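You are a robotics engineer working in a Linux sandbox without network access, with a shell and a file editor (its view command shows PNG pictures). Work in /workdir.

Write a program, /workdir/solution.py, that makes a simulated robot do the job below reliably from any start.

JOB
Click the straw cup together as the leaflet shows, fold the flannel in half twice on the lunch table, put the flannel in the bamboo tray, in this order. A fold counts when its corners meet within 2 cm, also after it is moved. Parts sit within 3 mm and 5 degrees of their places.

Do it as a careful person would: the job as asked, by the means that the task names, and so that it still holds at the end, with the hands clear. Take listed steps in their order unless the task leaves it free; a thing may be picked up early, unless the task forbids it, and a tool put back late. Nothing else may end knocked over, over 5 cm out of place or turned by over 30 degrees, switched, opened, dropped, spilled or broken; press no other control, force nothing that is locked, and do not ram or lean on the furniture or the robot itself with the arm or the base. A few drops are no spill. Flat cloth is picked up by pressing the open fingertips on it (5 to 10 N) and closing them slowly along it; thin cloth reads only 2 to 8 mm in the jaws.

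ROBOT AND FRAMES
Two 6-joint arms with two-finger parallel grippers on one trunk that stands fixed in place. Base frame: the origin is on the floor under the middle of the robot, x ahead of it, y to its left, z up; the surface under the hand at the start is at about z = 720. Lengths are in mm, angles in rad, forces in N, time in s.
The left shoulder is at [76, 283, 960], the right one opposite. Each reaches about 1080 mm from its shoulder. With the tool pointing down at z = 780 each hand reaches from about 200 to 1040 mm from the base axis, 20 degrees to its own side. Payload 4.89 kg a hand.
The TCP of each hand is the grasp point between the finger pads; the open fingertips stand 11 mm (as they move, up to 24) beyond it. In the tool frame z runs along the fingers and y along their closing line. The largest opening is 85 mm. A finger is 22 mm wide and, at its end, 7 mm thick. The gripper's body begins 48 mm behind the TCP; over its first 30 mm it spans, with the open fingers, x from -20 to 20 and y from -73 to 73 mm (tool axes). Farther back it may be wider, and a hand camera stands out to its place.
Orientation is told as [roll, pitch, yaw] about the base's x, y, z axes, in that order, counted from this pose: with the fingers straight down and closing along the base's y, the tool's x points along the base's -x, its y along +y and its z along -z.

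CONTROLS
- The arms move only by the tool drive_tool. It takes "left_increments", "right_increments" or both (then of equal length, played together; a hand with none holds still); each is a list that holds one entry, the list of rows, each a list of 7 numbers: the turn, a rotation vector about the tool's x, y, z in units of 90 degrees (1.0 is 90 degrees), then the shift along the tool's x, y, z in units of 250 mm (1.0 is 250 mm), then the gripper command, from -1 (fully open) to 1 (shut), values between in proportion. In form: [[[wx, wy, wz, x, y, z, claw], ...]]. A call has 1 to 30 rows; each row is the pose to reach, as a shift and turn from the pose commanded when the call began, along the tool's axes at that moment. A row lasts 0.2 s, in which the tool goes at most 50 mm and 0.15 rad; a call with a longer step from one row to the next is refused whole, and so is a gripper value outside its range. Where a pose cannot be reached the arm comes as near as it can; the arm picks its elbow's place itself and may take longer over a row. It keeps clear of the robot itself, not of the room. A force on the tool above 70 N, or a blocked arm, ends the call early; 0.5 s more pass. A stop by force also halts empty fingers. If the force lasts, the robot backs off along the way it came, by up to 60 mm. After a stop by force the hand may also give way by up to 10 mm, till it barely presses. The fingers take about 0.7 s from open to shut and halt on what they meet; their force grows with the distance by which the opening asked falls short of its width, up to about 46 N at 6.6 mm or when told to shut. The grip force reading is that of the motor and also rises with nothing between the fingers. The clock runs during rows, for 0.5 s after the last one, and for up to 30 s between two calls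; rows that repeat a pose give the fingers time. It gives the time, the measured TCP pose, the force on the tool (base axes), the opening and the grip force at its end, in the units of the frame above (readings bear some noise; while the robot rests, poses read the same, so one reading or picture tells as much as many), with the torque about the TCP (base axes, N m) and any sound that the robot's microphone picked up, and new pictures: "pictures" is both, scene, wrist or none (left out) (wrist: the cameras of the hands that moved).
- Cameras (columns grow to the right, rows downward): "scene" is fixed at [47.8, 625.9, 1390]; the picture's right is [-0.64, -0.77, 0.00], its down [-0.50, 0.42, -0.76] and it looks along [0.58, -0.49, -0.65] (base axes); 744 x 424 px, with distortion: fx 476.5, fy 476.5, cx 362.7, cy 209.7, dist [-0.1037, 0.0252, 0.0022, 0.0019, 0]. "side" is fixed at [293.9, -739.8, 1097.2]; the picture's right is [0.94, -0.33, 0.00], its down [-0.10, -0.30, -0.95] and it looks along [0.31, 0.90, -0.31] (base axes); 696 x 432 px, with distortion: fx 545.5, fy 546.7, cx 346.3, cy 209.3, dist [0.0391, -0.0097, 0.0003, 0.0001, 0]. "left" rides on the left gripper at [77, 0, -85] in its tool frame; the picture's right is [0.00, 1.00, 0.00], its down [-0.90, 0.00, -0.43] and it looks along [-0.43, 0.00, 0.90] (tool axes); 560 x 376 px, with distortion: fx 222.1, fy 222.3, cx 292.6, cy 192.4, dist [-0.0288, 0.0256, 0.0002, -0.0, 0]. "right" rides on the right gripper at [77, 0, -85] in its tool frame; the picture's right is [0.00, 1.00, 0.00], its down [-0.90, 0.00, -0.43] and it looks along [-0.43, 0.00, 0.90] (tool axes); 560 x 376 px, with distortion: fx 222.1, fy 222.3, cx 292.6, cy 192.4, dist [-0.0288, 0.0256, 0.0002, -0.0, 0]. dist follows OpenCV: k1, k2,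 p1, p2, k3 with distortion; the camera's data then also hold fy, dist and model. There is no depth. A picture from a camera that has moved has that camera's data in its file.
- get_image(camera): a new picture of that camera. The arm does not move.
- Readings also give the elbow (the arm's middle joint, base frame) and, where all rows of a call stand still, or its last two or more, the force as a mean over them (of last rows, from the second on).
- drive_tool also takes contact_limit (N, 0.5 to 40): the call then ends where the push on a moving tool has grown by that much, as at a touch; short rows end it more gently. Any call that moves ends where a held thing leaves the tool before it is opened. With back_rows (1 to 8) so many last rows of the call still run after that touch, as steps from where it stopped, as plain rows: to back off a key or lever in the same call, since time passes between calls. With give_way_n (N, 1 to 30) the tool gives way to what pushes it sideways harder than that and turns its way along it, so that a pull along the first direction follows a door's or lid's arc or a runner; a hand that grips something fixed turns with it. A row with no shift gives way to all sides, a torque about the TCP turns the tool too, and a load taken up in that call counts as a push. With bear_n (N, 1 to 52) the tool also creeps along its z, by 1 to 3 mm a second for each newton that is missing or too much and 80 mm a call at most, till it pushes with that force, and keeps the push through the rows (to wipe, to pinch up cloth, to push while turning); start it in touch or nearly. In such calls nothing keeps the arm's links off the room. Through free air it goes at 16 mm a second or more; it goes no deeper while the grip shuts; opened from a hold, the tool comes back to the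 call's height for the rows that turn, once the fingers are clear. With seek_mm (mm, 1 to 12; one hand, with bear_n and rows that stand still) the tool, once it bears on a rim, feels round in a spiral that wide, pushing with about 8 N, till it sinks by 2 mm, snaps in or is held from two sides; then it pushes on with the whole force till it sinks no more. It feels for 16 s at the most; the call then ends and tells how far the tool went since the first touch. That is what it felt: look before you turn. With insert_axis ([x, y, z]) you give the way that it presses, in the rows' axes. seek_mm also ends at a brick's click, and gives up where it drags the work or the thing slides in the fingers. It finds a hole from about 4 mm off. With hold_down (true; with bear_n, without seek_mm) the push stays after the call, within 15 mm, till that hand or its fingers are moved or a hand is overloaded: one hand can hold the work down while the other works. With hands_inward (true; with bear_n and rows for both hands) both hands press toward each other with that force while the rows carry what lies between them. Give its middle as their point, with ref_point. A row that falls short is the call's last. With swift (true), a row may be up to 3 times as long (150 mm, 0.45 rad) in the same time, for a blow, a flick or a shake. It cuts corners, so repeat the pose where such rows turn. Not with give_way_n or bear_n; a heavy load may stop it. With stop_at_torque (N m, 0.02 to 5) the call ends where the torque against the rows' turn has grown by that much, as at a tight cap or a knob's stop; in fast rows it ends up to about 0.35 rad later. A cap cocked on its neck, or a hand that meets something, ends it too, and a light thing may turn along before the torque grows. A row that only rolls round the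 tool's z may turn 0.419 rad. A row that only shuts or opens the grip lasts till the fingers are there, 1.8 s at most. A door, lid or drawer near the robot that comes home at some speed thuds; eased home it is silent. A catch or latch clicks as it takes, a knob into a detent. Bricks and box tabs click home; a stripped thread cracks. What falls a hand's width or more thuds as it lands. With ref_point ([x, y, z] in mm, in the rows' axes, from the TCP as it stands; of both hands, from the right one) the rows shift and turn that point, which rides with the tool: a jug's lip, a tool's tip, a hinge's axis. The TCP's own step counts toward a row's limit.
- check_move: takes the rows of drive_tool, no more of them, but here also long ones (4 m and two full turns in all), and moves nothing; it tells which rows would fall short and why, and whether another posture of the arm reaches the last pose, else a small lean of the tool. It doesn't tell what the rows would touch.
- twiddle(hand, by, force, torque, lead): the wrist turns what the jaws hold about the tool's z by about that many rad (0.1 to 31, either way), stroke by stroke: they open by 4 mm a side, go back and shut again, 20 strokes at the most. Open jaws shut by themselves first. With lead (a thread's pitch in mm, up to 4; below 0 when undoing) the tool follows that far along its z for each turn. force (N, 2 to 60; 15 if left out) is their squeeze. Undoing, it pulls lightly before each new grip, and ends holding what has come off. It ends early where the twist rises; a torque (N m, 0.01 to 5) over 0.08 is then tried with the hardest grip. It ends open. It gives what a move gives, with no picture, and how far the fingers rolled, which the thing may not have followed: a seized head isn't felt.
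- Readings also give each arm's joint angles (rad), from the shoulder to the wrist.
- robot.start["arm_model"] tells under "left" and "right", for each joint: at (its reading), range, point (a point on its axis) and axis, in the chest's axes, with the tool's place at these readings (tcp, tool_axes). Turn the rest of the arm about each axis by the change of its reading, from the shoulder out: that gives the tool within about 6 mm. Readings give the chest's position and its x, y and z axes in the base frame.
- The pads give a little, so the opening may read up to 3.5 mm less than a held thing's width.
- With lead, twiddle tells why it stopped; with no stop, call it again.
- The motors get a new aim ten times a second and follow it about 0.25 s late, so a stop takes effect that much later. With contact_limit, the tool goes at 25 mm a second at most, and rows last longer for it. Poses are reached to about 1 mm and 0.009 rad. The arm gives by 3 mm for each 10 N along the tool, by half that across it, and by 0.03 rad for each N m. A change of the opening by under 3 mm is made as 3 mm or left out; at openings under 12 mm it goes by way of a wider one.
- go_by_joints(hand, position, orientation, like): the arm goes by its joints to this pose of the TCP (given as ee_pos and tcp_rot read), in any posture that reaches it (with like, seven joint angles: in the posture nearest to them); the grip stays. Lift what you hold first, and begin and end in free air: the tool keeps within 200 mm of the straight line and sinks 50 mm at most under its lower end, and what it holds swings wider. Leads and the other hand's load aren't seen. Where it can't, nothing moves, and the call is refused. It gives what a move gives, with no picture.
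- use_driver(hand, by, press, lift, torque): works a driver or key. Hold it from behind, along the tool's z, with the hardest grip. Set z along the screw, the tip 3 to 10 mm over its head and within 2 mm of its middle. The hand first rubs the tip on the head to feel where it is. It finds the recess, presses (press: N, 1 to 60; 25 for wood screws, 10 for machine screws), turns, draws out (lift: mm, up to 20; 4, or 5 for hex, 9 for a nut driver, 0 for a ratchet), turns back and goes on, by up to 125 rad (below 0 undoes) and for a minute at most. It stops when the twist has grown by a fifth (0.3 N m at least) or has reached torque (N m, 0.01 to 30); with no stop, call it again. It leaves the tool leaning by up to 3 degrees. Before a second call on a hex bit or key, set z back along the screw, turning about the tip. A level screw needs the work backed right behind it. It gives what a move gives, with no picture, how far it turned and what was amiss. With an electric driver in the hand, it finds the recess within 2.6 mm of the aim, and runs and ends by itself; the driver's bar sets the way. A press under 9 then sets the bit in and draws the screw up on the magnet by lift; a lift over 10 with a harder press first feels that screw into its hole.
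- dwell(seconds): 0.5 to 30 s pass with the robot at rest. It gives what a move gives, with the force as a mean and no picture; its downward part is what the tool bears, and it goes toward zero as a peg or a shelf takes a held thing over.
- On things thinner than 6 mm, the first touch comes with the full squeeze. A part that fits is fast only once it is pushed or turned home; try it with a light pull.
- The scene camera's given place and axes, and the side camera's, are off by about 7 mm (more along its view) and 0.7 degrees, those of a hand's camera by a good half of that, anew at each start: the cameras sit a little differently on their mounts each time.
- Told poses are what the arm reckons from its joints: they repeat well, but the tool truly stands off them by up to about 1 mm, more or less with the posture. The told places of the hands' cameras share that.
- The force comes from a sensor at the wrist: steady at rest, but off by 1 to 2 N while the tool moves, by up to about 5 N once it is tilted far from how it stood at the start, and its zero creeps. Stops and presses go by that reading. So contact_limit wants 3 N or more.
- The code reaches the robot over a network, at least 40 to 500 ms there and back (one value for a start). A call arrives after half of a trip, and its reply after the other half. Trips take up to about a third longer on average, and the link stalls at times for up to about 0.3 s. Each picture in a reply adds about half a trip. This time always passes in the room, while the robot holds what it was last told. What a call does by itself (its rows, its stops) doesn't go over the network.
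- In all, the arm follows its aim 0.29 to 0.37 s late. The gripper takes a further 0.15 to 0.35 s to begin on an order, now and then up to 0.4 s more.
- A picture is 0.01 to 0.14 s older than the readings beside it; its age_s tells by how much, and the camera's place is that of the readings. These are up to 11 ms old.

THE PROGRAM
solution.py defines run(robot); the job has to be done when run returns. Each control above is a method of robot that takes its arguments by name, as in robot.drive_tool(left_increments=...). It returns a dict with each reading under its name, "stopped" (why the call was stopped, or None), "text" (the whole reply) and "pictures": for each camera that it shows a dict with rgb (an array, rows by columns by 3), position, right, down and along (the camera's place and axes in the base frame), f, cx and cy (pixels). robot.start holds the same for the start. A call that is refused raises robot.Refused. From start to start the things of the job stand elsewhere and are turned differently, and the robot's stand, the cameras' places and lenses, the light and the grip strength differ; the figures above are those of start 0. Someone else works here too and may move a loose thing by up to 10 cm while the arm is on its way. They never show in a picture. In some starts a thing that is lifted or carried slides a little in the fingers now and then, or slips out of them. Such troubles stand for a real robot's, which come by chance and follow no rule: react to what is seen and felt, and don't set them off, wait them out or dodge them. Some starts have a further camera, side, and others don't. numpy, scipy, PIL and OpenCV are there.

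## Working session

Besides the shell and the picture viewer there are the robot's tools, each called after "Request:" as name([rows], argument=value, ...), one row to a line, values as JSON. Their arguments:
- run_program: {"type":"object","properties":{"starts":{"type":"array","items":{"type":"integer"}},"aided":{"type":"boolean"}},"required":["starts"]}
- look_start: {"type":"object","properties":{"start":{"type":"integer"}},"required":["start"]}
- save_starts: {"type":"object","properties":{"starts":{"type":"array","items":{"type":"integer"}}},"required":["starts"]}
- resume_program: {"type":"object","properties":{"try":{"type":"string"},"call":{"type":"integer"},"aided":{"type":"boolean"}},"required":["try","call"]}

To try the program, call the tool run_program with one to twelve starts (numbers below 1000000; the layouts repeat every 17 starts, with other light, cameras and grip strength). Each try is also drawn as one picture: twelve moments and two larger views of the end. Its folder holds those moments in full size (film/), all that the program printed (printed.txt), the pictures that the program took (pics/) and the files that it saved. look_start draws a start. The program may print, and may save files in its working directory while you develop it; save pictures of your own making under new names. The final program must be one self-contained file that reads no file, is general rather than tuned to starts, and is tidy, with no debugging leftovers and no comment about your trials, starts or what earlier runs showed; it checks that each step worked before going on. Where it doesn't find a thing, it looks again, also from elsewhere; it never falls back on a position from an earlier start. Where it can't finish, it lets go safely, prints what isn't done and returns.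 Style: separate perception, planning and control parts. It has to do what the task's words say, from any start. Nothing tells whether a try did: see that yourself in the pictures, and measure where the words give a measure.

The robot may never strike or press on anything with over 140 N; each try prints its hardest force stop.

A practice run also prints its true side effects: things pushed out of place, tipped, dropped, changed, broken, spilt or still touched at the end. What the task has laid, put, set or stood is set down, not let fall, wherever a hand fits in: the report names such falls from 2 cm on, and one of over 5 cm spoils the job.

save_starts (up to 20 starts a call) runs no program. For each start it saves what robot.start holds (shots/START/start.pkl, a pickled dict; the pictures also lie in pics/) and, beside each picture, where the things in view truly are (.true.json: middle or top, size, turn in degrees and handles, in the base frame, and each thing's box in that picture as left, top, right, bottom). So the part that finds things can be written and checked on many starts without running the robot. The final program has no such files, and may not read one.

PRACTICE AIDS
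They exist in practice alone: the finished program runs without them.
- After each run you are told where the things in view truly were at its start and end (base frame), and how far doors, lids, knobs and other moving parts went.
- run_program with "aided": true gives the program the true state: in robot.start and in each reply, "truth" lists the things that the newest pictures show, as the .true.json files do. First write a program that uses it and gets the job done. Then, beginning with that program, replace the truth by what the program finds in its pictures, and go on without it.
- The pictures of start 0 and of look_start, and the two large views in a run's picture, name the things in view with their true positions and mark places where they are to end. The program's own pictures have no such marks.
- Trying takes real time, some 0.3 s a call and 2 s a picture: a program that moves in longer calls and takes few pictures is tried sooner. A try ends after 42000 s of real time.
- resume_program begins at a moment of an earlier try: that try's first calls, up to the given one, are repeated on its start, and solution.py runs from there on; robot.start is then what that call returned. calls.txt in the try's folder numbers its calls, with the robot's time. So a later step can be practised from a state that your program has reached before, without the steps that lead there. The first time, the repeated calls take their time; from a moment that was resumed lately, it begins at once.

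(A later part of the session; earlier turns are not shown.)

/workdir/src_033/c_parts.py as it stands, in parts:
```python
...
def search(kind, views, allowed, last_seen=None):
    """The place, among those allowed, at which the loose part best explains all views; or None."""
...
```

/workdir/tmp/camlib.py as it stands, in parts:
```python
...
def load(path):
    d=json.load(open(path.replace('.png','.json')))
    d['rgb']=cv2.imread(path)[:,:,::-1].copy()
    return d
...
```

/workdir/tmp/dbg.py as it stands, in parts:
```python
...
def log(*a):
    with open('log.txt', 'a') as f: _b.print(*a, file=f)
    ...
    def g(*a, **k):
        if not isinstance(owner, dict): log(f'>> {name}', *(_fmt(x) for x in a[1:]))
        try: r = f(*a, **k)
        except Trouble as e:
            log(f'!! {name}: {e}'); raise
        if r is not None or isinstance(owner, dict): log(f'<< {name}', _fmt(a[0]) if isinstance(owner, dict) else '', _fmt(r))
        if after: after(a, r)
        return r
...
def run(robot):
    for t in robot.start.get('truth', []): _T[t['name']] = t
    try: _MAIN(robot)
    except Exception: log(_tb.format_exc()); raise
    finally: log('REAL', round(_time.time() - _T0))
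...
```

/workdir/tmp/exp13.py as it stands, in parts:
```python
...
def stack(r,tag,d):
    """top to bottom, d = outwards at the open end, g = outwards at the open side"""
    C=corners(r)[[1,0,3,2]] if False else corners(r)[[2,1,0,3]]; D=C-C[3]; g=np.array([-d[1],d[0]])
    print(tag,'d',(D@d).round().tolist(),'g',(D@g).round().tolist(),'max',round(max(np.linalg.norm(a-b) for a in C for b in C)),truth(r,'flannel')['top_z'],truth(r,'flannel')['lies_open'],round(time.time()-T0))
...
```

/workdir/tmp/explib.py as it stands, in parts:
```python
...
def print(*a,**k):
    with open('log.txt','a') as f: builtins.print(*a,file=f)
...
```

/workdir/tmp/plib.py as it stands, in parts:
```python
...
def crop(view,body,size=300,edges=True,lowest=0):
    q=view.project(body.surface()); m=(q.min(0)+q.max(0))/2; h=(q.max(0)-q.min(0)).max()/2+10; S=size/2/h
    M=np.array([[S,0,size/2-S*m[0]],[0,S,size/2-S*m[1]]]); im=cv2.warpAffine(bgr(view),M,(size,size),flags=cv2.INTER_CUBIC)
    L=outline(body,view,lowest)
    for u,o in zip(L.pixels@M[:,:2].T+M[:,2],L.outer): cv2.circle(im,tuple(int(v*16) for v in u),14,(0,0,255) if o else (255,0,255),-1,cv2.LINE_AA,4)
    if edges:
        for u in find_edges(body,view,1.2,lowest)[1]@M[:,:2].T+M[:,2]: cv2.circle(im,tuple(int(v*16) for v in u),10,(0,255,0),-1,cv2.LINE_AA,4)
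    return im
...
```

```bash
cd /workdir; for b in 029 030 031 032 033 034; do echo "== $b"; python3 tmp/fs2.py $b | grep -E "start|fold_o" | paste - - 2>/dev/null | sed -E 's/ +/ /g; s/f[0-9-]+\/[0-9-]+ //g' | cut -c1-170; done
```

```text
== 029
029_start153 0DRAG_LIFT:48,PIN2:False 	 fold_o: g2.8 z9,13 g0,2 s-12,30 t34 [280,141,290,144]r6 
029_start154 1DRAG_LIFT:48,PIN2:True,SECOND_FOLD_AIM:(-2,2) 	 fold_o: g3.5 z6,9 g11,5 s-6,25 t34 [289,143,305,150]r9 
029_start155 2DRAG_LIFT:120,PIN2:False 	 fold_o: g2.8 z21,15 g-1,4 s-12,17 t33 [281,141,299,146]r27 
029_start156 3DRAG_LIFT:120,PIN2:True,SECOND_FOLD_AIM:(-2,2) 	 fold_o: g3.8 z10,21 g-6,7 s-8,29 t22 [287,145,294,142]r9 
029_start158 5DRAG_LIFT:48,PIN2:False 	 fold_o: g4.0 z23,13 g-2,7 s-13,21 t24 [290,141,297,145]r5 
029_start159 6DRAG_LIFT:48,PIN2:True,SECOND_FOLD_AIM:(-2,2) 	 fold_o: g3.3 z13,21 g-2,9 s-6,30 t26 [287,147,296,141]r9 
029_start164 11DRAG_LIFT:120,PIN2:False 	 fold_o: g3.0 z13,11 g-3,12 s-13,29 t31 [290,148,298,145]r8 
029_start165 12DRAG_LIFT:120,PIN2:True,SECOND_FOLD_AIM:(-2,2) 	 fold_o: g2.3 z23,17 g-8,3 s-15,31 t33 [296,148,304,149]r6 
029_start166 13DRAG_LIFT:48,PIN2:False 	 fold_o: g3.9 z10,12 g9,7 s-8,21 t26 [297,147,295,135]r17 
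029_start167 14DRAG_LIFT:48,PIN2:True,SECOND_FOLD_AIM:(-2,2) 	 fold_o: g2.8 z19,10 g1,-4 s-7,9 t23 [295,145,310,149]r6 
029_start168 15DRAG_LIFT:120,PIN2:False 	 fold_o: g2.3 z21,15 g-1,1 s-14,24 t38 [278,143,299,142]r3 
029_start169 16DRAG_LIFT:120,PIN2:True,SECOND_FOLD_AIM:(-2,2) 	 fold_o: g4.8 z10,22 g-2,3 s-10,25 t26 [290,144,295,141]r7 
== 030
030_start170 23.0 	 fold_o: g3.2 z13,20 g-1,10 s-4,24 t22 [297,148,300,145]r7 
030_start171 23.0 	 fold_o: g2.4 z11,19 g-9,5 s-3,21 t21 [295,145,299,146]r6 
030_start172 23.0 	 fold_o: g2.8 z21,14 g0,-3 s-12,28 t25 [289,144,300,146]r4 
030_start174 8 	 fold_o: SLIDE (1.0 y-27 t10 [299,300,300,295]r9) g2.7 z13,11 g-4,0 s-7,23 t26 [292,146,302,143]r4 
030_start176 23.0 	 fold_o: g2.4 z10,13 g-7,4 s-4,25 t30 [296,141,303,147]r14 
030_start177 23.0 	 fold_o: g4.0 z21,12 g1,-3 s-13,21 t40 [281,151,293,148]r8 
030_start178 8 	 fold_o: SLIDE (1.0 y112 t10 [300,291,298,298]r7) g2.3 z12,12 g1,3 s-5,14 t28 [293,145,301,146]r6 
030_start179 8 	 fold_o: SLIDE (1.0 y-84 t10 [300,289,300,299]r10) g4.0 z10,11 g3,-2 s-8,27 t35 [292,143,296,145]r7 
030_start180 8 	 fold_o: SLIDE (1.0 y10 t10 [300,291,301,300]r6) g2.7 z23,27 g-6,-11 s-11,20 t27 [286,148,301,146]r8 
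030_start182 23.0 	 fold_o: SLIDE (1.0 y110 t9 [301,292,300,297]r6) g2.7 z22,13 g-3,5 s-10,18 t24 [294,143,297,146]r7 
030_start184 23.0 	 fold_o: g2.7 z14,10 g1,5 s-12,21 t25 [291,142,294,147]r9 
030_start186 8 	 fold_o: g3.2 z13,20 g1,8 s-5,29 t27 [298,146,299,146]r8 
== 031
031_start187 0SLACK:26,GATHERING_FORCE:3 	 fold_o: g4.8 z3,26 g14,17 s2,16 t26 [307,148,299,136]r9 z3,23 g16,17 s1,18 t38 [275,147,295,141]r25 
031_start188 1SLACK:26,GATHERING_FORCE:8 	 fold_o: g3.6 z3,3 g30,41 s5,5 t15 [287,166,300,155]r6 z3,3 g31,39 s4,12 t34 [259,163,299,159]r52 
031_start189 2SLACK:32,GATHERING_FORCE:3 	 fold_o: g3.3 z27,18 g-10,3 s-8,12 t27 [291,144,296,143]r6 z27,17 g-10,3 s-8,13 t41 [255,142,287,145]r70 z27,17 g-10,3 s-8,13 t4
031_start190 3SLACK:32,GATHERING_FORCE:8 	 fold_o: SLIDE (1.0 y26 t10 [296,295,297,290]r9) g4.3 z10,4 g-2,26 s-3,4 t21 [291,145,295,144]r5 z10,3 g-2,27 s-3,10 t29 [251,14
031_start192 5SLACK:26,GATHERING_FORCE:5,GATHER_SHIFT:-20 	 fold_o: g3.5 z20,3 g11,32 s-12,-5 t22 [302,150,289,142]r12 z20,3 g10,31 s-12,-2 t37 [269,150,289,145]r73 
031_start193 6SLACK:26,GATHERING_FORCE:5,GATHER_SHIFT:20 	 fold_o: g3.9 z3,15 g30,26 s-2,9 t21 [296,145,297,158]r10 z3,14 g30,27 s-3,12 t32 [264,151,292,157]r50 
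031_start194 7SLACK:26,GATHERING_FORCE:5 	 fold_o: SLIDE (1.0 y-88 t11 [305,293,299,300]r13) g4.8 z23,22 g-2,-3 s-1,13 t23 [301,148,303,143]r6 z22,22 g-3,-5 s-2,13 t31 [2
031_start198 11SLACK:32,GATHERING_FORCE:5,GATHER_SHIFT:-20 	 fold_o: g5.1 z13,18 g0,-3 s-6,8 t26 [276,149,293,120]r32 z13,20 g0,-2 s-7,8 t41 [242,152,284,119]r34 z13,20 g
031_start199 12SLACK:0,BOW:20,LOW:True 	 fold_o: SLIDE (1.0 y112 t14 [302,290,297,297]r10) g4.0 z24,13 g-4,1 s-11,32 t26 [293,145,302,145]r5 
031_start200 13SLACK:0,BOW:35,LOW:True 	 fold_o: g3.7 z12,18 g-1,7 s-8,30 t31 [292,146,294,141]r8 
031_start201 14SLACK:0,BOW:35,LOW:False 	 fold_o: g2.5 z8,15 g5,2 s-12,32 t32 [297,146,301,153]r13 
031_start202 15SLACK:0,BOW:20,LOW:True 	 fold_o: g3.6 z13,13 g0,1 s-7,35 t32 [290,146,300,144]r6 
== 032
032_start204 0(0,40) 	 fold_o: g3.6 z15,22 g-4,5 s-7,30 t28 [297,147,298,144]r8 
032_start205 1(15,55) 	 fold_o: g4.8 z13,17 g2,3 s-4,21 t22 [294,143,294,143]r5 
032_start206 2(-10,30) 	 fold_o: g3.2 z23,14 g-7,3 s-9,20 t23 [294,146,301,146]r6 
032_start207 3(35,55) 	 fold_o: g3.9 z9,16 g2,5 s-2,28 t33 [301,145,295,145]r6 
032_start209 5(0,40) 	 fold_o: SLIDE (1.0 y70 t10 [304,292,301,302]r6) g4.2 z24,18 g-10,7 s0,30 t24 [305,149,302,146]r7 
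032_start210 6(15,55) 	 fold_o: g4.3 z13,18 g-1,4 s-3,27 t26 [299,144,294,142]r7 
032_start215 11(-10,30) 	 fold_o: g3.5 z14,22 g-8,7 s3,29 t24 [298,144,292,142]r8 
032_start216 12(35,55) 	 fold_o: SLIDE (1.0 y112 t11 [298,288,296,296]r7) g3.6 z22,23 g-2,0 s-1,26 t27 [300,143,295,144]r8 
032_start217 13(0,40) 	 fold_o: g3.6 z14,18 g-2,16 s-1,22 t25 [302,146,301,146]r11 
032_start218 14(15,55) 	 fold_o: SLIDE (1.0 y-39 t10 [299,291,300,297]r8) g2.9 z13,22 g-3,-5 s1,35 t32 [309,146,295,141]r8 
032_start219 15(-10,30) 	 fold_o: SLIDE (1.0 y61 t12 [306,293,305,305]r8) g2.8 z16,26 g-9,2 s-5,45 t32 [299,149,307,149]r6 
032_start220 16(35,55) 	 fold_o: g2.8 z12,15 g-2,0 s-3,28 t28 [300,149,304,144]r7 
== 033
033_start221 0(2,28) 	 fold_o: SLIDE (1.0 y68 t14 [301,287,295,297]r6) g2.7 z8,14 g4,0 s-4,16 t23 [291,141,299,145]r5 
033_start222 1(8,28) 	 fold_o: SLIDE (1.0 y62 t11 [303,294,301,303]r8) g3.5 z17,15 g5,0 s-16,17 t26 [295,147,303,147]r8 
033_start223 2(2,34) 	 fold_o: g4.0 z19,15 g1,0 s-5,17 t20 [293,144,301,146]r5 
033_start224 3(8,34) 	 fold_o: SLIDE (1.0 y25 t10 [299,301,301,293]r8) g2.7 z17,14 g-5,12 s-16,15 t29 [292,147,302,146]r9 
033_start226 5(2,28) 	 fold_o: g2.2 z21,14 g3,1 s-8,15 t22 [291,144,301,146]r5 
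033_start227 6(8,28) 	 fold_o: g2.9 z15,12 g3,6 s-8,23 t34 [296,149,309,151]r5 
033_start232 11(2,34) 	 fold_o: g4.8 z9,18 g1,6 s-4,13 t22 [295,144,299,144]r7 
033_start233 12(8,34) 	 fold_o: SLIDE (1.0 y112 t10 [303,292,301,301]r6) g2.8 z23,12 g-9,10 s-9,9 t25 [292,149,306,145]r7 
033_start234 13(2,28) 	 fold_o: SLIDE (1.0 y21 t10 [300,304,302,291]r11) g2.9 z13,22 g4,-2 s-6,17 t23 [300,146,301,146]r6 
033_start235 14(8,28) 	 fold_o: SLIDE (1.0 y-39 t12 [299,287,295,294]r9) g3.6 z14,15 g0,1 s-3,26 t26 [299,143,295,142]r6 
033_start236 15(2,34) 	 fold_o: g4.0 z13,18 g-2,15 s0,11 t21 [296,150,301,146]r5 
033_start237 16(8,34) 	 fold_o: g4.1 z13,19 g0,-1 s-5,25 t24 [298,146,300,146]r6 
== 034
034_start238 0(53,50,10) 	 fold_o: g4.1 z14,19 g-2,11 s-1,34 t34 [297,146,298,141]r12 
034_start239 1(62,50,15) 	 fold_o: SLIDE (0.99 y61 t17 [300,288,297,296]r10) g3.6 z16,14 g3,-2 s-12,34 t29 [290,143,302,145]r4 
034_start240 2(53,65,10) 	 fold_o: SLIDE (1.0 y11 t10 [300,288,298,298]r6) g4.4 z25,17 g-4,6 s-3,28 t26 [296,145,297,143]r10 
034_start241 3(62,65,15) 	034_start243 5(53,50,15) 
 fold_o: SLIDE (1.0 y67 t9 [300,290,298,298]r6) g2.6 z22,14 g-3,1 s-2,40 t30 [300,143,299,146]r10 	034_start244 6(62,50,10) 
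 fold_o: g4.9 z9,20 g-4,14 s0,38 t26 [297,142,293,141]r11 	034_start249 11(53,65,15) 
 fold_o: g2.8 z9,14 g2,1 s-3,34 t35 [296,145,301,145]r10 	034_start250 12(62,65,10) 
 fold_o: SLIDE (1.0 y112 t11 [305,294,302,303]r8) g3.6 z21,14 g-4,2 s-5,35 t27 [297,144,304,146]r6 	034_start251 13(53,50,10) 
 fold_o: SLIDE (1.0 y20 t10 [301,300,303,296]r11) g2.8 z14,13 g1,4 s-12,37 t38 [293,144,307,147]r7 	034_start252 14(62,50,15) 
 fold_o: g2.4 z13,13 g-1,6 s-2,41 t31 [295,146,299,146]r11 	034_start253 15(53,65,10) 
 fold_o: SLIDE (1.0 y68 t11 [297,286,297,297]r5) g4.3 z9,22 g0,2 s-4,35 t26 [295,140,293,145]r8 	034_start254 16(62,65,15) 
 fold_o: g4.8 z8,16 g1,-4 s-7,38 t31 [281,142,288,139]r7 	
```

```bash
cd /workdir; cat > tmp/f1pics.py <<'E'
import sys,glob,re,json
from PIL import Image
# usage: f1pics.py hand run... : wrist pictures of the first fold
hand=sys.argv[1]; rows=[]
for r in sys.argv[2:]:
    d=glob.glob(f'/workdir/runs/{r}')[0]
    L=sorted(glob.glob(d+'/pics/*_left.png')); both=[f[:-9] for f in L if glob.glob(f[:-9]+'_right.png') and not f.endswith('000_left.png')]
    rows.append([b+f'_{hand}.png' for b in both][2:10])
W,H=200,200
m=Image.new('RGB',(W*8,H*len(rows)))
for j,row in enumerate(rows):
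    for i,f in enumerate(row): m.paste(Image.open(f).crop((222,150,362,290)).resize((W,H),Image.LANCZOS),(i*W,j*H))
m.save('/workdir/tmp/m.png')
E
python3 tmp/f1pics.py right 035_start{266,269,256,267,271,258}
```

```text
(no output)
```

View /workdir/tmp/m.png

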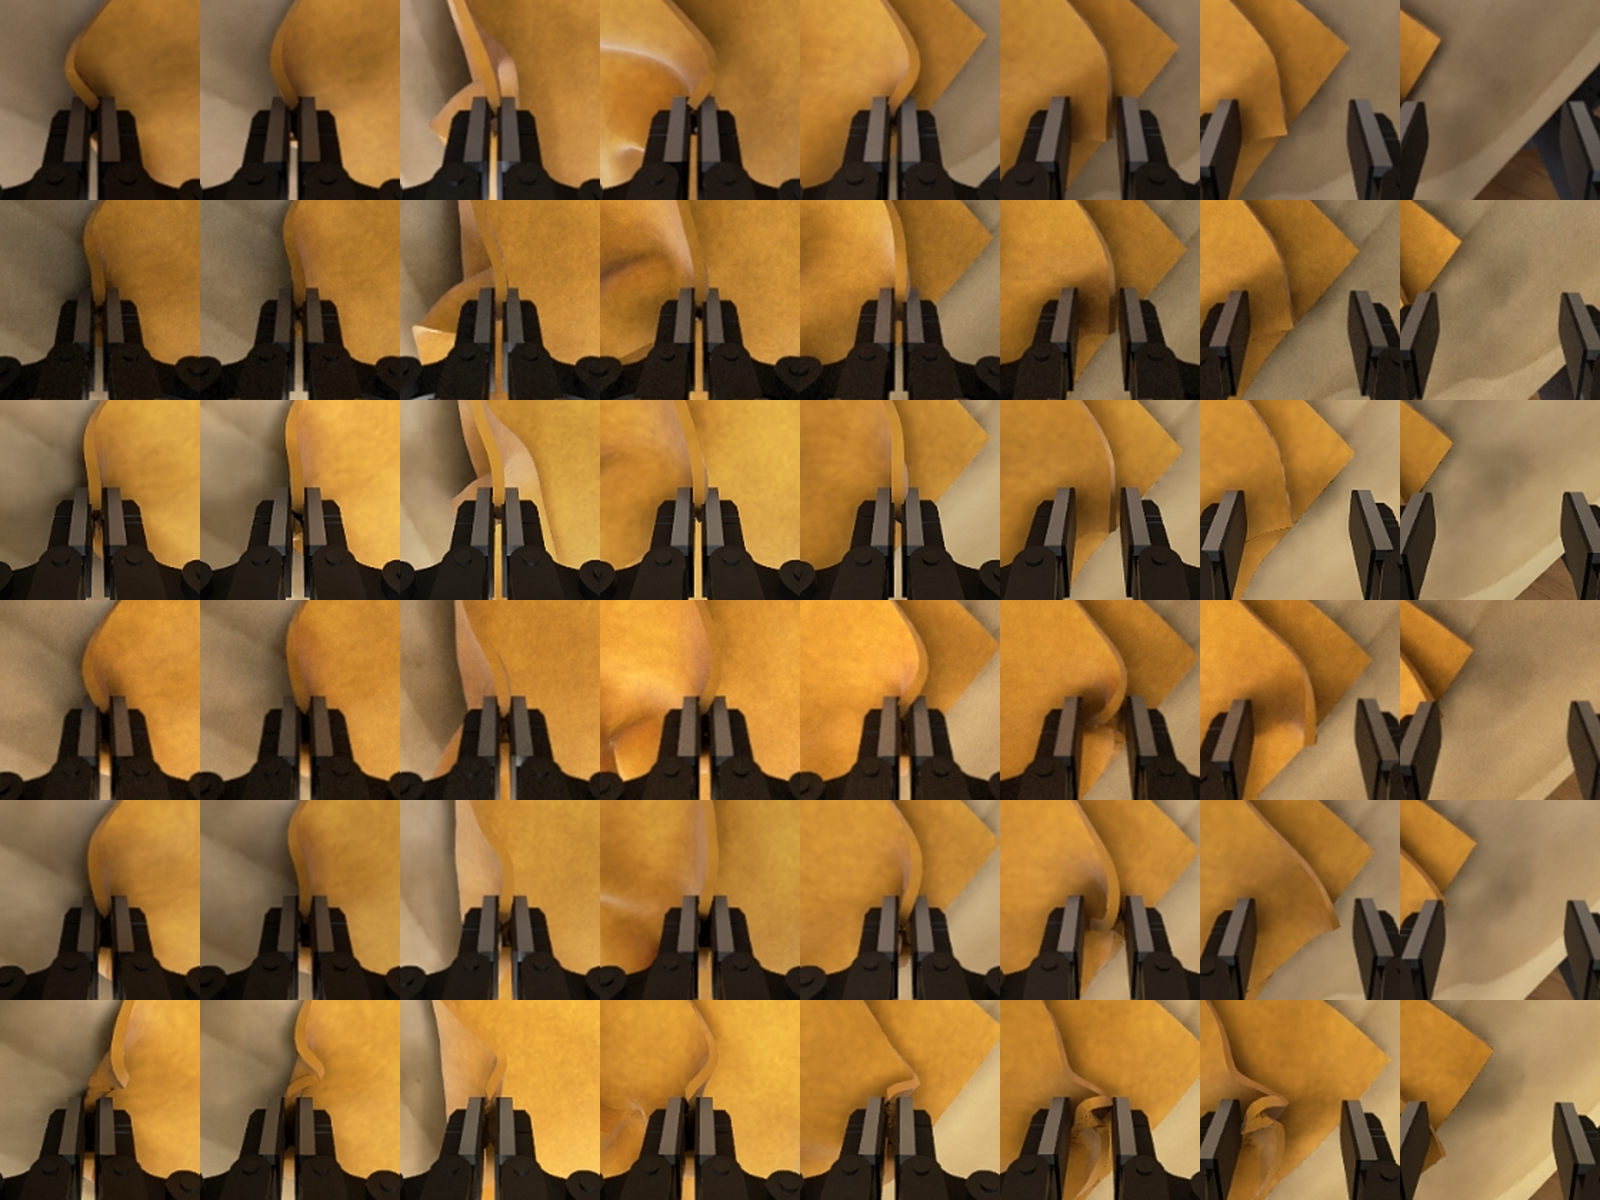

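```bash
cd /workdir; cat > tmp/hem.py <<'E'
import sys,glob,re,numpy as np
EDGE=[347,397,297,447,447,447,447,397,447,397,447,447,397,347,347,397,447]
for b in sys.argv[1:]:
  o=[]
  for d in sorted(glob.glob(f'/workdir/runs/{b}_start*')):
    k=int(d.split('start')[1])%17; t=open(d+'/log.txt').read().split('>> fold_once')[0]
    C=np.array(eval(re.findall(r'CLOTH seen (\[\[.*?\]\])',t)[-1])); x=np.sort(C[:,0])-EDGE[k]
    o.append(x.astype(int).tolist())
  print(b,o)
E
python3 tmp/hem.py 032 033 034 035; cat tmp/ed.py; cat tmp/pk2.py; cat tmp/reg.py; python3 tmp/fs2.py 034 | grep -E "start|fold_a|put_in" | cut -c1-200
```

```text
032 [[93, 110, 385, 394], [98, 102, 391, 391], [71, 81, 364, 369], [63, 92, 355, 381], [97, 113, 393, 400], [93, 100, 386, 389], [81, 94, 372, 383], [92, 111, 388, 398], [82, 84, 373, 375], [100, 119, 393, 405], [97, 115, 389, 399], [76, 87, 367, 376]]
033 [[105, 115, 396, 401], [104, 109, 395, 398], [76, 83, 370, 370], [99, 104, 391, 394], [69, 104, 365, 388], [95, 106, 386, 396], [77, 80, 367, 367], [88, 113, 384, 400], [100, 111, 393, 398], [113, 123, 405, 406], [86, 103, 379, 388], [100, 108, 392, 396]]
def sub(f,a,b,n=1):
    f='/workdir/'+f; s=open(f).read(); assert s.count(a)>=1,(f,a); assert n is None or s.count(a)==n,(f,a,s.count(a)); open(f,'w').write(s.replace(a,b))
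def cut(f,a,b,new):
    f='/workdir/'+f; s=open(f).read(); i=s.index(a); j=s.index(b,i+1) if b else len(s); open(f,'w').write(s[:i]+new+s[j:])
import sys,glob,re,numpy as np
for d in sorted(glob.glob(f'/workdir/runs/{sys.argv[1]}_start*')):
    L=open(d+'/log.txt').read().split('\n'); stage=None; out=[]
    for l in L:
        m=re.match(r'>> (lay_out|fold_once|fold_again|put_in_tray)',l)
        if m: stage=m[1]
        if l.startswith('<< observe') and stage=='put_in_tray': break
        if re.match(r'   [\d.]+ [lr] n',l): prev=l
        if l.startswith('   CLOTH'):
            C=np.array(eval(re.search(r'\[\[.*?\]\]',l)[0]))
            if stage=='lay_out': c0=C.mean(0); idx=[int(np.argmax((C-c0)@d)) for d in ([-1,1,0],[1,1,0],[1,-1,0],[-1,-1,0])]
            elif stage=='put_in_tray' and 'peek' in l:
                C=C[idx]; y=np.radians(float(re.search(r' y(-?\d+)',prev)[1]))
                R=np.array([[np.cos(y),-np.sin(y),0],[np.sin(y),np.cos(y),0],[0,0,1]]); D=(C-C.mean(0))@R
                out.append(f"{max(np.hypot(*(a-b)[:2]) for a in C for b in C):.0f}"+str(D[:,:2].round().astype(int).tolist()).replace(' ',''))
    print(d[-3:],[l for l in L if l.startswith('VAR')])
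    if len(out)>6:
        print('   table',out[0],'carried',out[5],'released',out[6]); print('   pats',*out[8:])
import subprocess,sys,re,numpy as np
np.set_printoptions(precision=2,suppress=True)
R=[]
for b in sys.argv[1:]:
    t=subprocess.run(['python3','tmp/fs2.py',b],capture_output=True,text=True).stdout
    for blk in t.split(b+'_start')[1:]:
        m=re.findall(r'g(-?\d+),(-?\d+) s(-?\d+),(-?\d+)',blk); M=re.findall(r'MAX \d+ (\[\[.*?\]\])',blk); gp=re.search(r'fold_a:.*?g([\d.]+)',blk)
        if not m or len(M)<2: continue
        gl,gr,sl,sr=map(int,m[-1]); A=np.array(eval(M[0])); B=np.array(eval(M[-1]))
        if abs(B).max()>60 or int(re.search(r'fold_a:.* t(\d+)',blk)[1])>50: continue
        d=A[1]-A[2]; e=B[1]-B[2]
        R.append((gr+sr,sr-gr,float(gp[1]),d[0]-d[1],d[0]+d[1],e[0]-e[1],e[0]+e[1])); print(b,blk.split('\n')[0],R[-1])
R=np.array(R)
for k,n in ((3,'table tang'),(4,'table rad'),(5,'tray tang'),(6,'tray rad')):
    A=np.c_[np.ones(len(R)),R[:,0]-38,R[:,1]-28,R[:,2]>7.9]; c=np.linalg.lstsq(A,R[:,k],rcond=None)[0]; print(n,c,'res',(R[:,k]-A@c).std().round(1),'raw',R[:,k].std().round(1))
034_start238 0(53,50,10) 
   fold_a: f6/-1 g7.2 MAX 23 [[-1,0],[14,-18],[-2,-1]] z[3,9,14,27] t37 [140,150,143,138]r7 
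   put_in: f14/-1 g12.0 MAX 19 [[-2,3],[4,-15],[-1,0]] z[8,16,18,24] t41 [156,151,145,146]r9
034_start239 1(62,50,15) 
   fold_a: f7/-0 g11.9 MAX 17 [[4,-11],[-6,4],[3,-3]] z[3,9,12,16] t36 [150,136,150,160]r13 
   put_in: f14/-1 g10.8 MAX 25 [[6,-8],[-11,10],[6,-1]] z[8,10,13,14] t42 [154,153,154,153]r18
034_start240 2(53,65,10) 
   fold_a: f7/0 g6.4 MAX 10 [[2,3],[-3,9],[2,0]] z[3,8,10,23] t37 [163,151,145,141]r11 
   put_in: f13/-0 g12.0 MAX 20 [[2,4],[-5,14],[8,-1]] z[8,14,13,20] t40 [152,154,161,167]r21
034_start241 3(62,65,15) 
034_start243 5(53,50,15) 
   fold_a: f7/-1 g6.3 MAX 12 [[1,2],[-4,-4],[-7,7]] z[3,12,16,29] t38 [140,154,148,146]r6 
   put_in: f13/-1 g11.2 MAX 9 [[5,0],[-2,-4],[6,-7]] z[8,18,21,26] t40 [148,146,148,139]r11
034_start244 6(62,50,10) 
   fold_a: f7/-0 g5.9 MAX 27 [[-3,-1],[17,-19],[1,3]] z[3,9,8,25] t40 [131,154,142,140]r8 
   put_in: f13/-1 g11.9 MAX 25 [[-9,0],[10,-17],[-2,2]] z[8,13,13,20] t42 [154,145,140,134]r7
034_start249 11(53,65,15) 
   fold_a: f7/0 g6.9 MAX 10 [[3,-3],[6,-9],[2,-5]] z[3,8,13,22] t39 [145,151,149,145]r8 
   put_in: f14/-0 g12.9 MAX 26 [[14,0],[18,-2],[25,-2]] z[8,9,14,20] t41 [148,150,159,157]r7
034_start250 12(62,65,10) 
   fold_a: f7/-1 g10.1 MAX 9 [[0,-1],[0,0],[2,7]] z[3,9,14,20] t41 [149,154,158,154]r8 
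   put_in: f14/-1 g11.5 MAX 14 [[-6,6],[-12,8],[-1,8]] z[9,12,18,22] t38 [150,155,152,153]r5
034_start251 13(53,50,10) 
   fold_a: f6/-1 g6.8 MAX 14 [[3,-12],[4,0],[3,2]] z[3,8,13,26] t42 [151,144,157,148]r12 
   put_in: f13/-1 g11.5 MAX 14 [[0,-10],[-3,1],[1,4]] z[8,13,17,21] t45 [151,144,157,157]r12
034_start252 14(62,50,15) 
   fold_a: f7/-0 g7.6 MAX 12 [[0,-1],[1,-7],[-7,2]] z[3,9,16,29] t43 [139,158,138,143]r5 
   put_in: f14/-1 g10.8 MAX 16 [[6,14],[6,10],[13,2]] z[8,8,15,21] t38 [154,153,152,156]r15
034_start253 15(53,65,10) 
   fold_a: f7/-1 g6.5 MAX 18 [[0,-3],[9,-15],[2,-1]] z[3,9,14,22] t39 [136,149,148,146]r9 
   put_in: f14/-1 g12.0 MAX 23 [[9,-4],[17,-17],[14,4]] z[8,13,17,17] t48 [144,158,155,143]r13
034_start254 16(62,65,15) 
   fold_a: f7/-1 g8.0 MAX 29 [[3,-9],[-12,16],[14,4]] z[3,8,3,9] t35 [151,144,154,147]r15 
   put_in: f14/-1 g12.8 !!!! CAPTraceback (most recent call last):
  File "/workdir/tmp/hem.py", line 7, in <module>
    C=np.array(eval(re.findall(r'CLOTH seen (\[\[.*?\]\])',t)[-1])); x=np.sort(C[:,0])-EDGE[k]
                    ~~~~~~~~~~~~~~~~~~~~~~~~~~~~~~~~~~~~~~~~~^^^^
IndexError: list index out of range
```

```bash
cd /workdir; cat > tmp/strips.py <<'E'
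import sys,glob,re,json,numpy as np,cv2,subprocess
# top views of the strip after the first fold, laid out on the table plane
from PIL import Image,ImageDraw
tiles=[]
for b in sys.argv[1:]:
  S=subprocess.run(['python3','tmp/fs2.py',b[:3]],capture_output=True,text=True).stdout
  for d in sorted(glob.glob(f'/workdir/runs/{b}*')):
    t=open(d+'/log.txt').read()
    if '>> fold_again' not in t: continue
    C=np.array(eval(re.findall(r'CLOTH seen (\[\[.*?\]\])',t.split('>> fold_again')[0])[-1]))
    tt=re.findall(r'\n   ([\d.]+) r n[^\n]*wrist',t.split('>> fold_again')[0])[-1]
    calls=open(d+'/calls.txt').read().split('\n')
    best=None
    for f in sorted(glob.glob(d+'/pics/*_right.json')):
        n=int(f.split('/')[-1][:3]); 
        l=[c for c in calls if re.match(rf'\s*{n}\b',c)]
        if l and tt in l[0]: best=f
    if not best: continue
    J=json.load(open(best)); im=cv2.imread(best[:-5]+'.png')
    c=np.array([C[:,0].mean()+65,C[:,1].mean(),728]); u,v=np.meshgrid(np.arange(400),np.arange(230))
    P=c+np.stack([-(v-115),-(u-200),0*u],-1)*.9-np.array(J['position'])
    q=P@np.array([J['right'],J['down'],J['along']]).T
    px=cv2.projectPoints(q.reshape(-1,3).astype(float),np.zeros(3),np.zeros(3),np.array([[J['f'],0,J['cx']],[0,J.get('fy',J['f']),J['cy']],[0,0,1]]),np.array(J['dist'],float))[0].reshape(230,400,2).astype(np.float32)
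    o=cv2.remap(im,px,None,cv2.INTER_CUBIC).astype(float); g=o[...,1]; m=np.median(g[80:150,100:300]); g=np.clip((g/m-1)*380+140,0,255)
    T=Image.fromarray(g.astype(np.uint8)).convert('RGB'); blk=S.split(d.split('/')[-1])[1]
    ImageDraw.Draw(T).text((2,2),d[-3:]+' '+re.search(r'g-?\d+,-?\d+ s-?\d+,-?\d+',blk)[0]+' '+(re.search(r'MAX \d+ \S+',blk) or [''])[0],fill=(255,0,0)); tiles.append(T)
m=Image.new('RGB',(1600,230*((len(tiles)+3)//4)))
for i,T in enumerate(tiles): m.paste(T,(i%4*400,i//4*230))
m.save('/workdir/tmp/m.png'); print(len(tiles))
E
head -5 runs/035_start256/calls.txt; ls runs/034_start254/pics | wc -l; python3 tmp/strips.py 034 035
```

```text
1 1.7 s drive_tool
2 3.8 s drive_tool
3 7.3 s drive_tool
4 9.4 s drive_tool
5 11.6 s drive_tool
104
1/workdir/tmp/strips.py:24: RuntimeWarning: divide by zero encountered in divide
  o=cv2.remap(im,px,None,cv2.INTER_CUBIC).astype(float); g=o[...,1]; m=np.median(g[80:150,100:300]); g=np.clip((g/m-1)*380+140,0,255)
/workdir/tmp/strips.py:24: RuntimeWarning: invalid value encountered in divide
  o=cv2.remap(im,px,None,cv2.INTER_CUBIC).astype(float); g=o[...,1]; m=np.median(g[80:150,100:300]); g=np.clip((g/m-1)*380+140,0,255)
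/workdir/tmp/strips.py:25: RuntimeWarning: invalid value encountered in cast
  T=Image.fromarray(g.astype(np.uint8)).convert('RGB'); blk=S.split(d.split('/')[-1])[1]
```

```bash
cd /workdir; cat src/b_view.py; sed -n 1,110p src/h_cup.py
```

```text
# ---------------------------------------------------------------------------
# Perception: pictures
# ---------------------------------------------------------------------------

class Camera:
    """What has been learnt about a hand camera."""

    def __init__(self):
        self.mount = np.zeros(6)    # shift (mm) and turn (rad) from the told place, in its own axes
        self.gains = None           # colour balance that gives the table a set tone


class View:
    """A hand camera's picture without lens distortion, with the hand's pose at that time."""

    def __init__(self, shot, camera, table_height, tcp, tool_axes, gap):
        self.camera, self.tcp, self.tool_axes, self.gap = camera, tcp, tool_axes, gap
        self.told_eye = np.array(shot['position'], float) - table_height * Z
        u, _, vt = np.linalg.svd(np.column_stack([shot['right'], shot['down'], shot['along']]))
        self.told_axes = u @ vt
        self.focal = np.array([shot['f'], shot.get('fy', shot['f'])], float)
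        self.centre = np.array([shot['cx'], shot['cy']], float)
        raw = np.asarray(shot['rgb'])[..., :3].astype(np.float32)
        self.size = np.array(raw.shape[1::-1])
        matrix = np.array([[self.focal[0], 0, self.centre[0]], [0, self.focal[1], self.centre[1]], [0, 0, 1]])
        maps = cv2.initUndistortRectifyMap(matrix, np.array(shot.get('dist', np.zeros(5)), float), None,
                                           matrix, tuple(int(n) for n in self.size), cv2.CV_32FC1)
        raw = cv2.remap(raw, *maps, cv2.INTER_CUBIC, borderMode=cv2.BORDER_REPLICATE).clip(0, 255)
        inside = np.all([(m >= 1) & (m <= n - 2) for m, n in zip(maps, self.size)], 0)
        self.clear = inside & ~self._hand_mask()
        if camera.gains is None:
            camera.gains = table_balance(raw[self.clear])
        self.burnt = raw.max(2) > 250
        self.rgb = raw * camera.gains
        self.rgb /= np.percentile(self.rgb[self.clear].max(1), 75)
        hsv = cv2.cvtColor(cv2.GaussianBlur(self.rgb, (0, 0), .6), cv2.COLOR_RGB2HSV)
        self.hue, self.saturation, self.value = cv2.split(hsv)
        self._masks = {}

    def pose(self, mount=None):
        mount = self.camera.mount if mount is None else mount
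        return (self.told_eye + self.told_axes @ mount[:3],
                self.told_axes @ Rotation.from_rotvec(mount[3:]).as_matrix())

    @property
    def eye(self):
        return self.pose()[0]

    def project(self, points, mount=None):
        eye, axes = self.pose(mount)
        local = (np.asarray(points, float) - eye) @ axes
        return local[..., :2] / np.maximum(local[..., 2:], 1) * self.focal + self.centre

    def on_level(self, pixels, z):
        """Where the rays of these pixels meet the level z."""
        eye, axes = self.pose()
        flat = (np.asarray(pixels, float) - self.centre) / self.focal
        rays = np.concatenate([flat, np.ones_like(flat[..., :1])], -1) @ axes.T
        return eye + rays * (z - eye[2]) / np.minimum(rays[..., 2:], -1e-3)

    def sample(self, image, pixels):
        return map_coordinates(image.astype(np.float32, copy=False), [pixels[..., 1], pixels[..., 0]], order=1)

    def _hand_mask(self):
        mask = np.zeros(self.size[::-1], np.uint8)
        for corners in box_corners(hand_boxes(self.gap)[2:]):
            pixels = self.project(self.tcp + corners @ self.tool_axes.T)
            cv2.fillConvexPoly(mask, cv2.convexHull(pixels.clip(-3000, 3000).astype(np.int32)), 1)
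        return cv2.dilate(mask, np.ones((9, 9), np.uint8)) > 0

    def behind_hand(self, points, margin=1.5):
        """Which points the fingers hide."""
        start = (points - self.tcp) @ self.tool_axes
        way = (self.eye - self.tcp) @ self.tool_axes - start
        way = np.where(np.abs(way) < 1e-6, 1e-6, way)
        boxes = hand_boxes(self.gap)[2:, :, None]
        a, b = (boxes[:, 0] - margin - start) / way, (boxes[:, 1] + margin - start) / way
        enter, leave = np.minimum(a, b).max(2), np.maximum(a, b).min(2)
        return ((enter < leave) & (leave > 0) & (enter < 1)).any(0)

    def mask(self, kind):
        """The pixels in a part's colour."""
        if kind.name not in self._masks:
            found = np.any([((self.hue - low) % 360 <= high - low) & (self.saturation >= pale) & (self.saturation <= full)
                            for low, high, pale, full in kind.colours], 0)
            self._masks[kind.name] = (found & (self.value > .1)).astype(np.float32)
        return self._masks[kind.name]


def table_balance(pixels):
    """Channel gains from a picture that mostly shows the light wooden table."""
    brightness = pixels.sum(1)
    light = pixels[brightness > np.percentile(brightness, 45)]
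    unburnt = light[light.max(1) < 250]
    tone = np.median(unburnt if len(unburnt) > 2000 else light, 0)
    return (np.array([1, .87, .64]) / tone).astype(np.float32)


# ---------------------------------------------------------------------------
# The job: the cup
# ---------------------------------------------------------------------------

class Lookout:
    """The right hand's camera keeps the scene up to date."""

    POSTS = ((600, -210, 0, 0), (600, -210, 0, 25), (520, -480, 0, 15), (650, -50, 30, 10), (600, -350, -70, 10))

    def __init__(self, rig, scene):
        self.rig, self.arm, self.scene = rig, rig.right, scene
        self.ruled_out = {}     # by kind: a place where it has just been missed

    def overviews(self):
        """Ever more pictures from high up."""
        views = []
        for x, y, yaw, lean in self.POSTS:
            way = Way(np.array([x, y, 335.0]), leaned(pointing_down(yaw), towards(yaw), lean))
            views.append(self.arm.look(*self.arm.over_to(way)))
            yield views

    def views_around(self, middle, height):
        arm = self.arm
        ways = [camera_above(middle - .18 * height * towards(yaw), height, yaw)
                for yaw in heading(middle - arm.base) + np.array([-90, 0, 90])]
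        return [arm.look(*arm.over_to(way, height - 85)) for way in ways]

    def search(self, kind, views):
        scene = self.scene
        if kind is HOLDER and scene.in_cup:
            face = search_seated(scene.cup_face, views, scene.may_hold_a_part)
            return face and Body(HOLDER, at(face.foot, 0), Z)
        missed = self.ruled_out.get(kind)
        return search(kind, views, lambda place: scene.may_hold_a_part(place)
                      and (missed is None or distance(place, missed) > 20), scene.bodies.get(kind))

    def search_widely(self, kind):
        for views in self.overviews():
            body = self.search(kind, views[-1:])
            if body:
                return body
        raise Trouble(f'the {kind.name} is nowhere to be seen')

    def survey(self):
        """Find the table's edge, the parts and the board; then gauge the table's height and the camera."""
        scene = self.scene
        for views in self.overviews():
            if len(views) > 1:
                scene.edge = scene.edge or find_table_edge(views[-1])
            if scene.edge and len(views) > 1:
                found = {kind: scene.bodies.get(kind) or self.search(kind, views[-2:]) for kind in (HOLDER,) + PARTS}
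                scene.bodies = {kind: body for kind, body in found.items() if body}
                if len(scene.bodies) > 3:
                    middle = np.median([body.foot for body in scene.bodies.values()], 0)
                    scene.board = find_rectangle(views, BOARD_SIDES, at(middle, BOARD_THICKNESS), 130)
                if scene.board and len(scene.bodies) == len(found):
                    break
        if not scene.board or HOLDER not in scene.bodies:
            raise Trouble('the holder or the board with the parts is nowhere to be seen')
        self.gauge_table()
        self.gauge_camera()
        scene.edge = find_table_edge(views[1]) or scene.edge

    def gauge_table(self):
        arm, spot = self.arm, assembly_spot(self.scene)
        arm.go(*arm.over_to(Way(at(spot, 50), pointing_down(0), 14)))
        if not arm.touch(at(spot, 0), 4):
            raise Trouble('the table is not where it was seen')
        level = arm.tcp[2] - finger_reach(arm.gap)
        if abs(level) > 2.5:
            self.rig.set_table_level(level)

    def gauge_camera(self):
        """Views from three sides tell how the camera sits on the hand, and just where the parts are."""
        scene = self.scene
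        views = self.views_around(np.mean([body.foot for body in scene.bodies.values()], 0), 275)
        self.note_board(views)
        for _ in range(2):
            seen = [self.search(kind, views) for kind in (HOLDER,) + PARTS]
            guesses = [settled(body, scene.sure_level(body)) for body in seen if body]
            if len(guesses) < 3:
                guesses = [settled(body, scene.sure_level(body)) for body in scene.bodies.values()]
            scene.bodies.update({body.kind: body for body in fit(guesses, views, calibrate=True)})
        scene.handles = handle_heading(scene.bodies[HOLDER], views)
        self.note_board(views)

    def note_board(self, views):
        scene = self.scene
        scene.move_board(find_rectangle(views, BOARD_SIDES, scene.board.centre, 110) or scene.board)
        straw = scene.bodies.get(STRAW)
        if straw and straw.tilt < 20 and STRAW not in scene.in_cup:
            scene.stand = at(straw.point(STAND_TOP - BOARD_THICKNESS), 0)

    def take_stock(self):
        """After things have moved: find the cup, the loose parts and the board anew."""
        scene = self.scene
        views = self.views_around((2 * scene.board.centre + scene.cup) / 3, 330)
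        scene.bodies[HOLDER] = self.search(HOLDER, views) or self.search_widely(HOLDER)
        for kind in PARTS[len(scene.in_cup):]:
            body = self.search(kind, views)
            if body:
                scene.bodies[kind] = body
        scene.handles = handle_heading(scene.bodies[HOLDER], views)
        if scene.in_cup:
            scene.place_cup(scene.cup)
        self.note_board(views)

    def close_views(self, body):
        """From either side of the part, and from where the hand comes down on it."""
        arm, scene = self.arm, self.scene
```

```bash
cd /workdir; python3 - <<'E'
s=open('tmp/strips.py').read()
a=s.index("    tt=re.findall"); b=s.index("    if not best")
s=s[:a]+'''    tt=float(re.findall(r'\\n   ([\\d.]+) r n[^\\n]*wrist',t.split('>> fold_again')[0])[-1])
    T={int(c.split()[0]):float(c.split()[1]) for c in open(d+'/calls.txt') if c.strip()}
    F=glob.glob(d+'/pics/*_right.json'); best=min(F,key=lambda f:abs(T.get(int(f.split('/')[-1][:3]),0)-tt)) if F else None
'''+s[b:]
open('tmp/strips.py','w').write(s)
E
python3 tmp/strips.py 034 035
```

```text
22/workdir/tmp/strips.py:20: RuntimeWarning: divide by zero encountered in divide
  o=cv2.remap(im,px,None,cv2.INTER_CUBIC).astype(float); g=o[...,1]; m=np.median(g[80:150,100:300]); g=np.clip((g/m-1)*380+140,0,255)
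/workdir/tmp/strips.py:20: RuntimeWarning: invalid value encountered in divide
  o=cv2.remap(im,px,None,cv2.INTER_CUBIC).astype(float); g=o[...,1]; m=np.median(g[80:150,100:300]); g=np.clip((g/m-1)*380+140,0,255)
/workdir/tmp/strips.py:21: RuntimeWarning: invalid value encountered in cast
  T=Image.fromarray(g.astype(np.uint8)).convert('RGB'); blk=S.split(d.split('/')[-1])[1]
```

View /workdir/tmp/m.png

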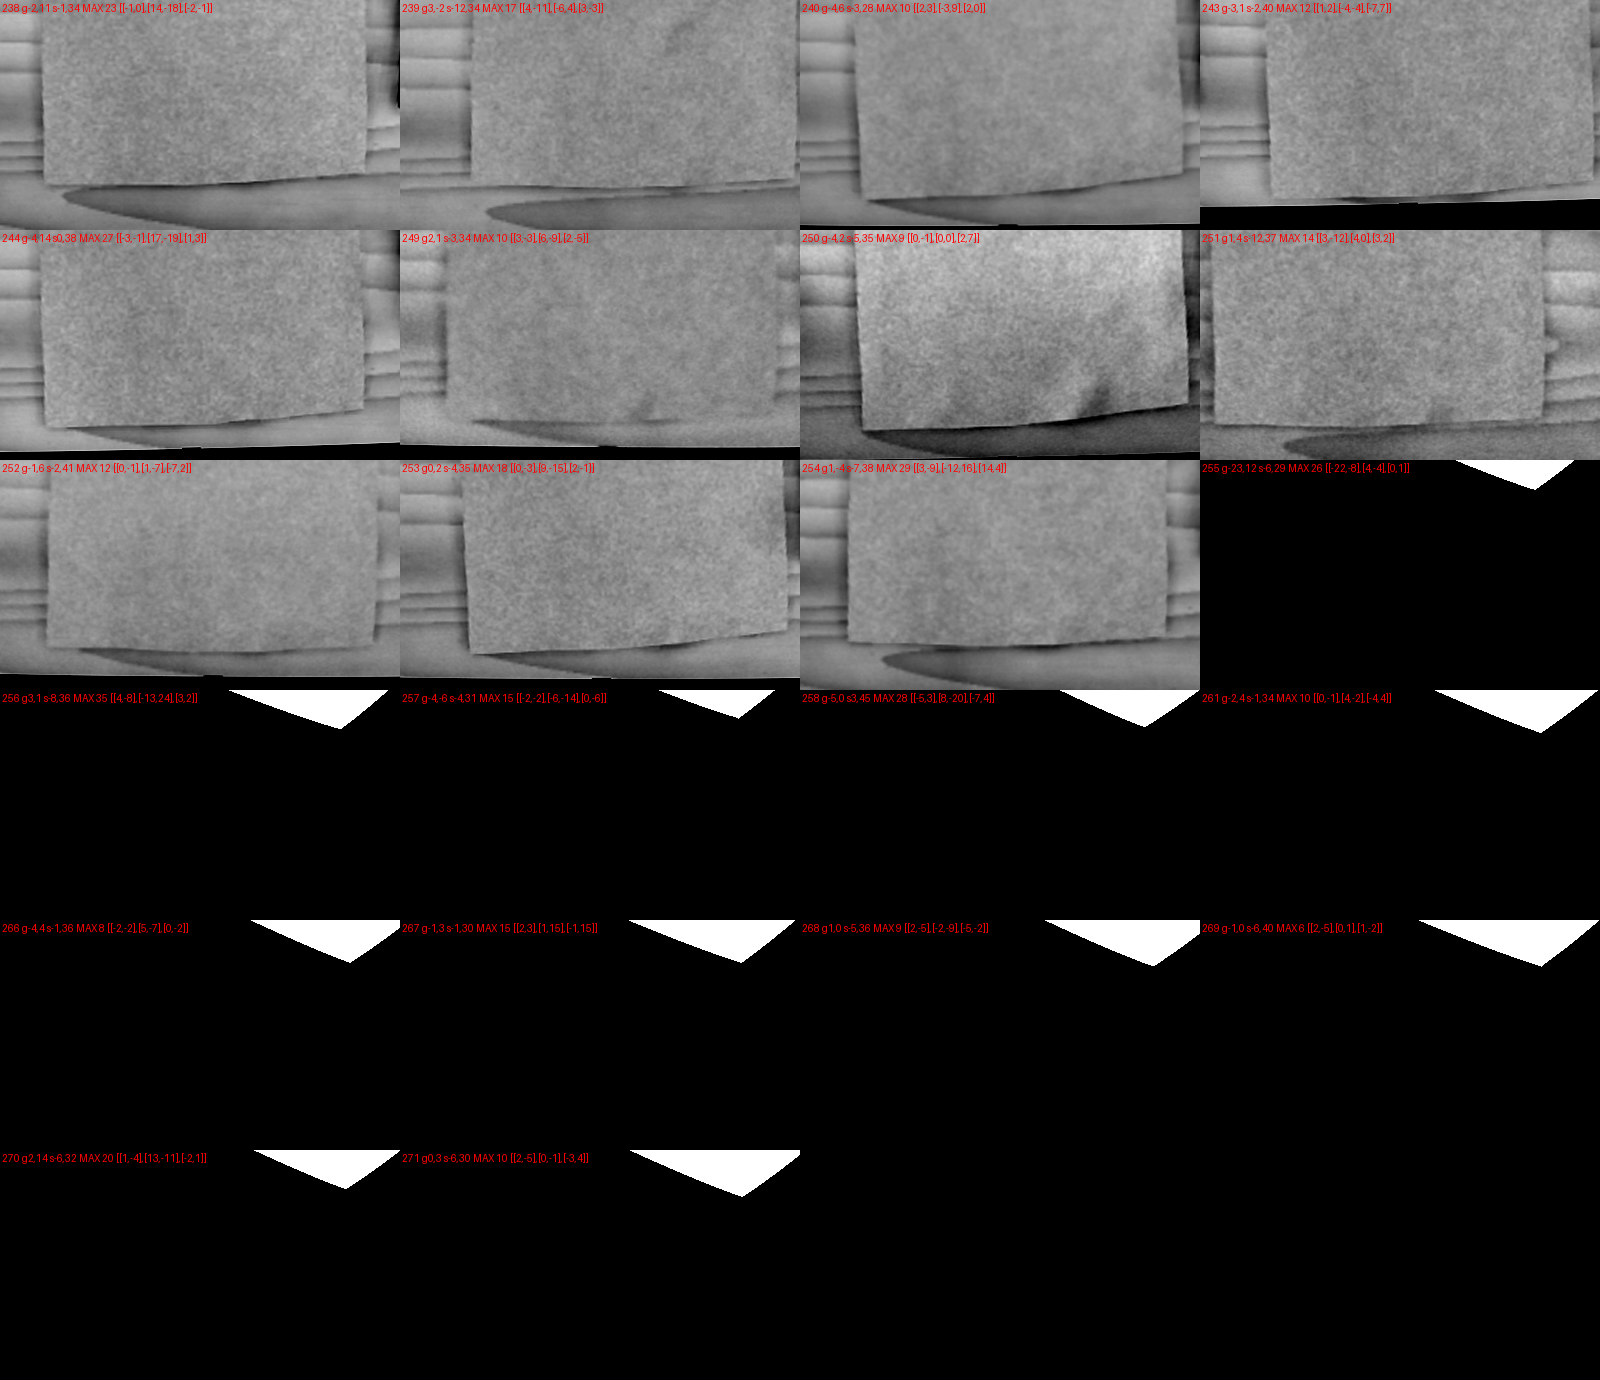

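```bash
cd /workdir; python3 - <<'E'
s=open('tmp/strips.py').read()
a=s.index("    tt=float"); b=s.index("    if not best")
s=s[:a]+'''    p=np.array(eval(re.findall(r'\\n   [\\d.]+ r n[^\\n]*?> (\\[.*?\\])[^\\n]*wrist',t.split('>> fold_again')[0])[-1]))+[-77,0,805]
    F=glob.glob(d+'/pics/*_right.json'); best=min(F,key=lambda f:np.linalg.norm(json.load(open(f))['position']-p)) if F else None
'''+s[b:]
open('tmp/strips.py','w').write(s)
E
python3 tmp/strips.py 034 035
```

```text
22
```

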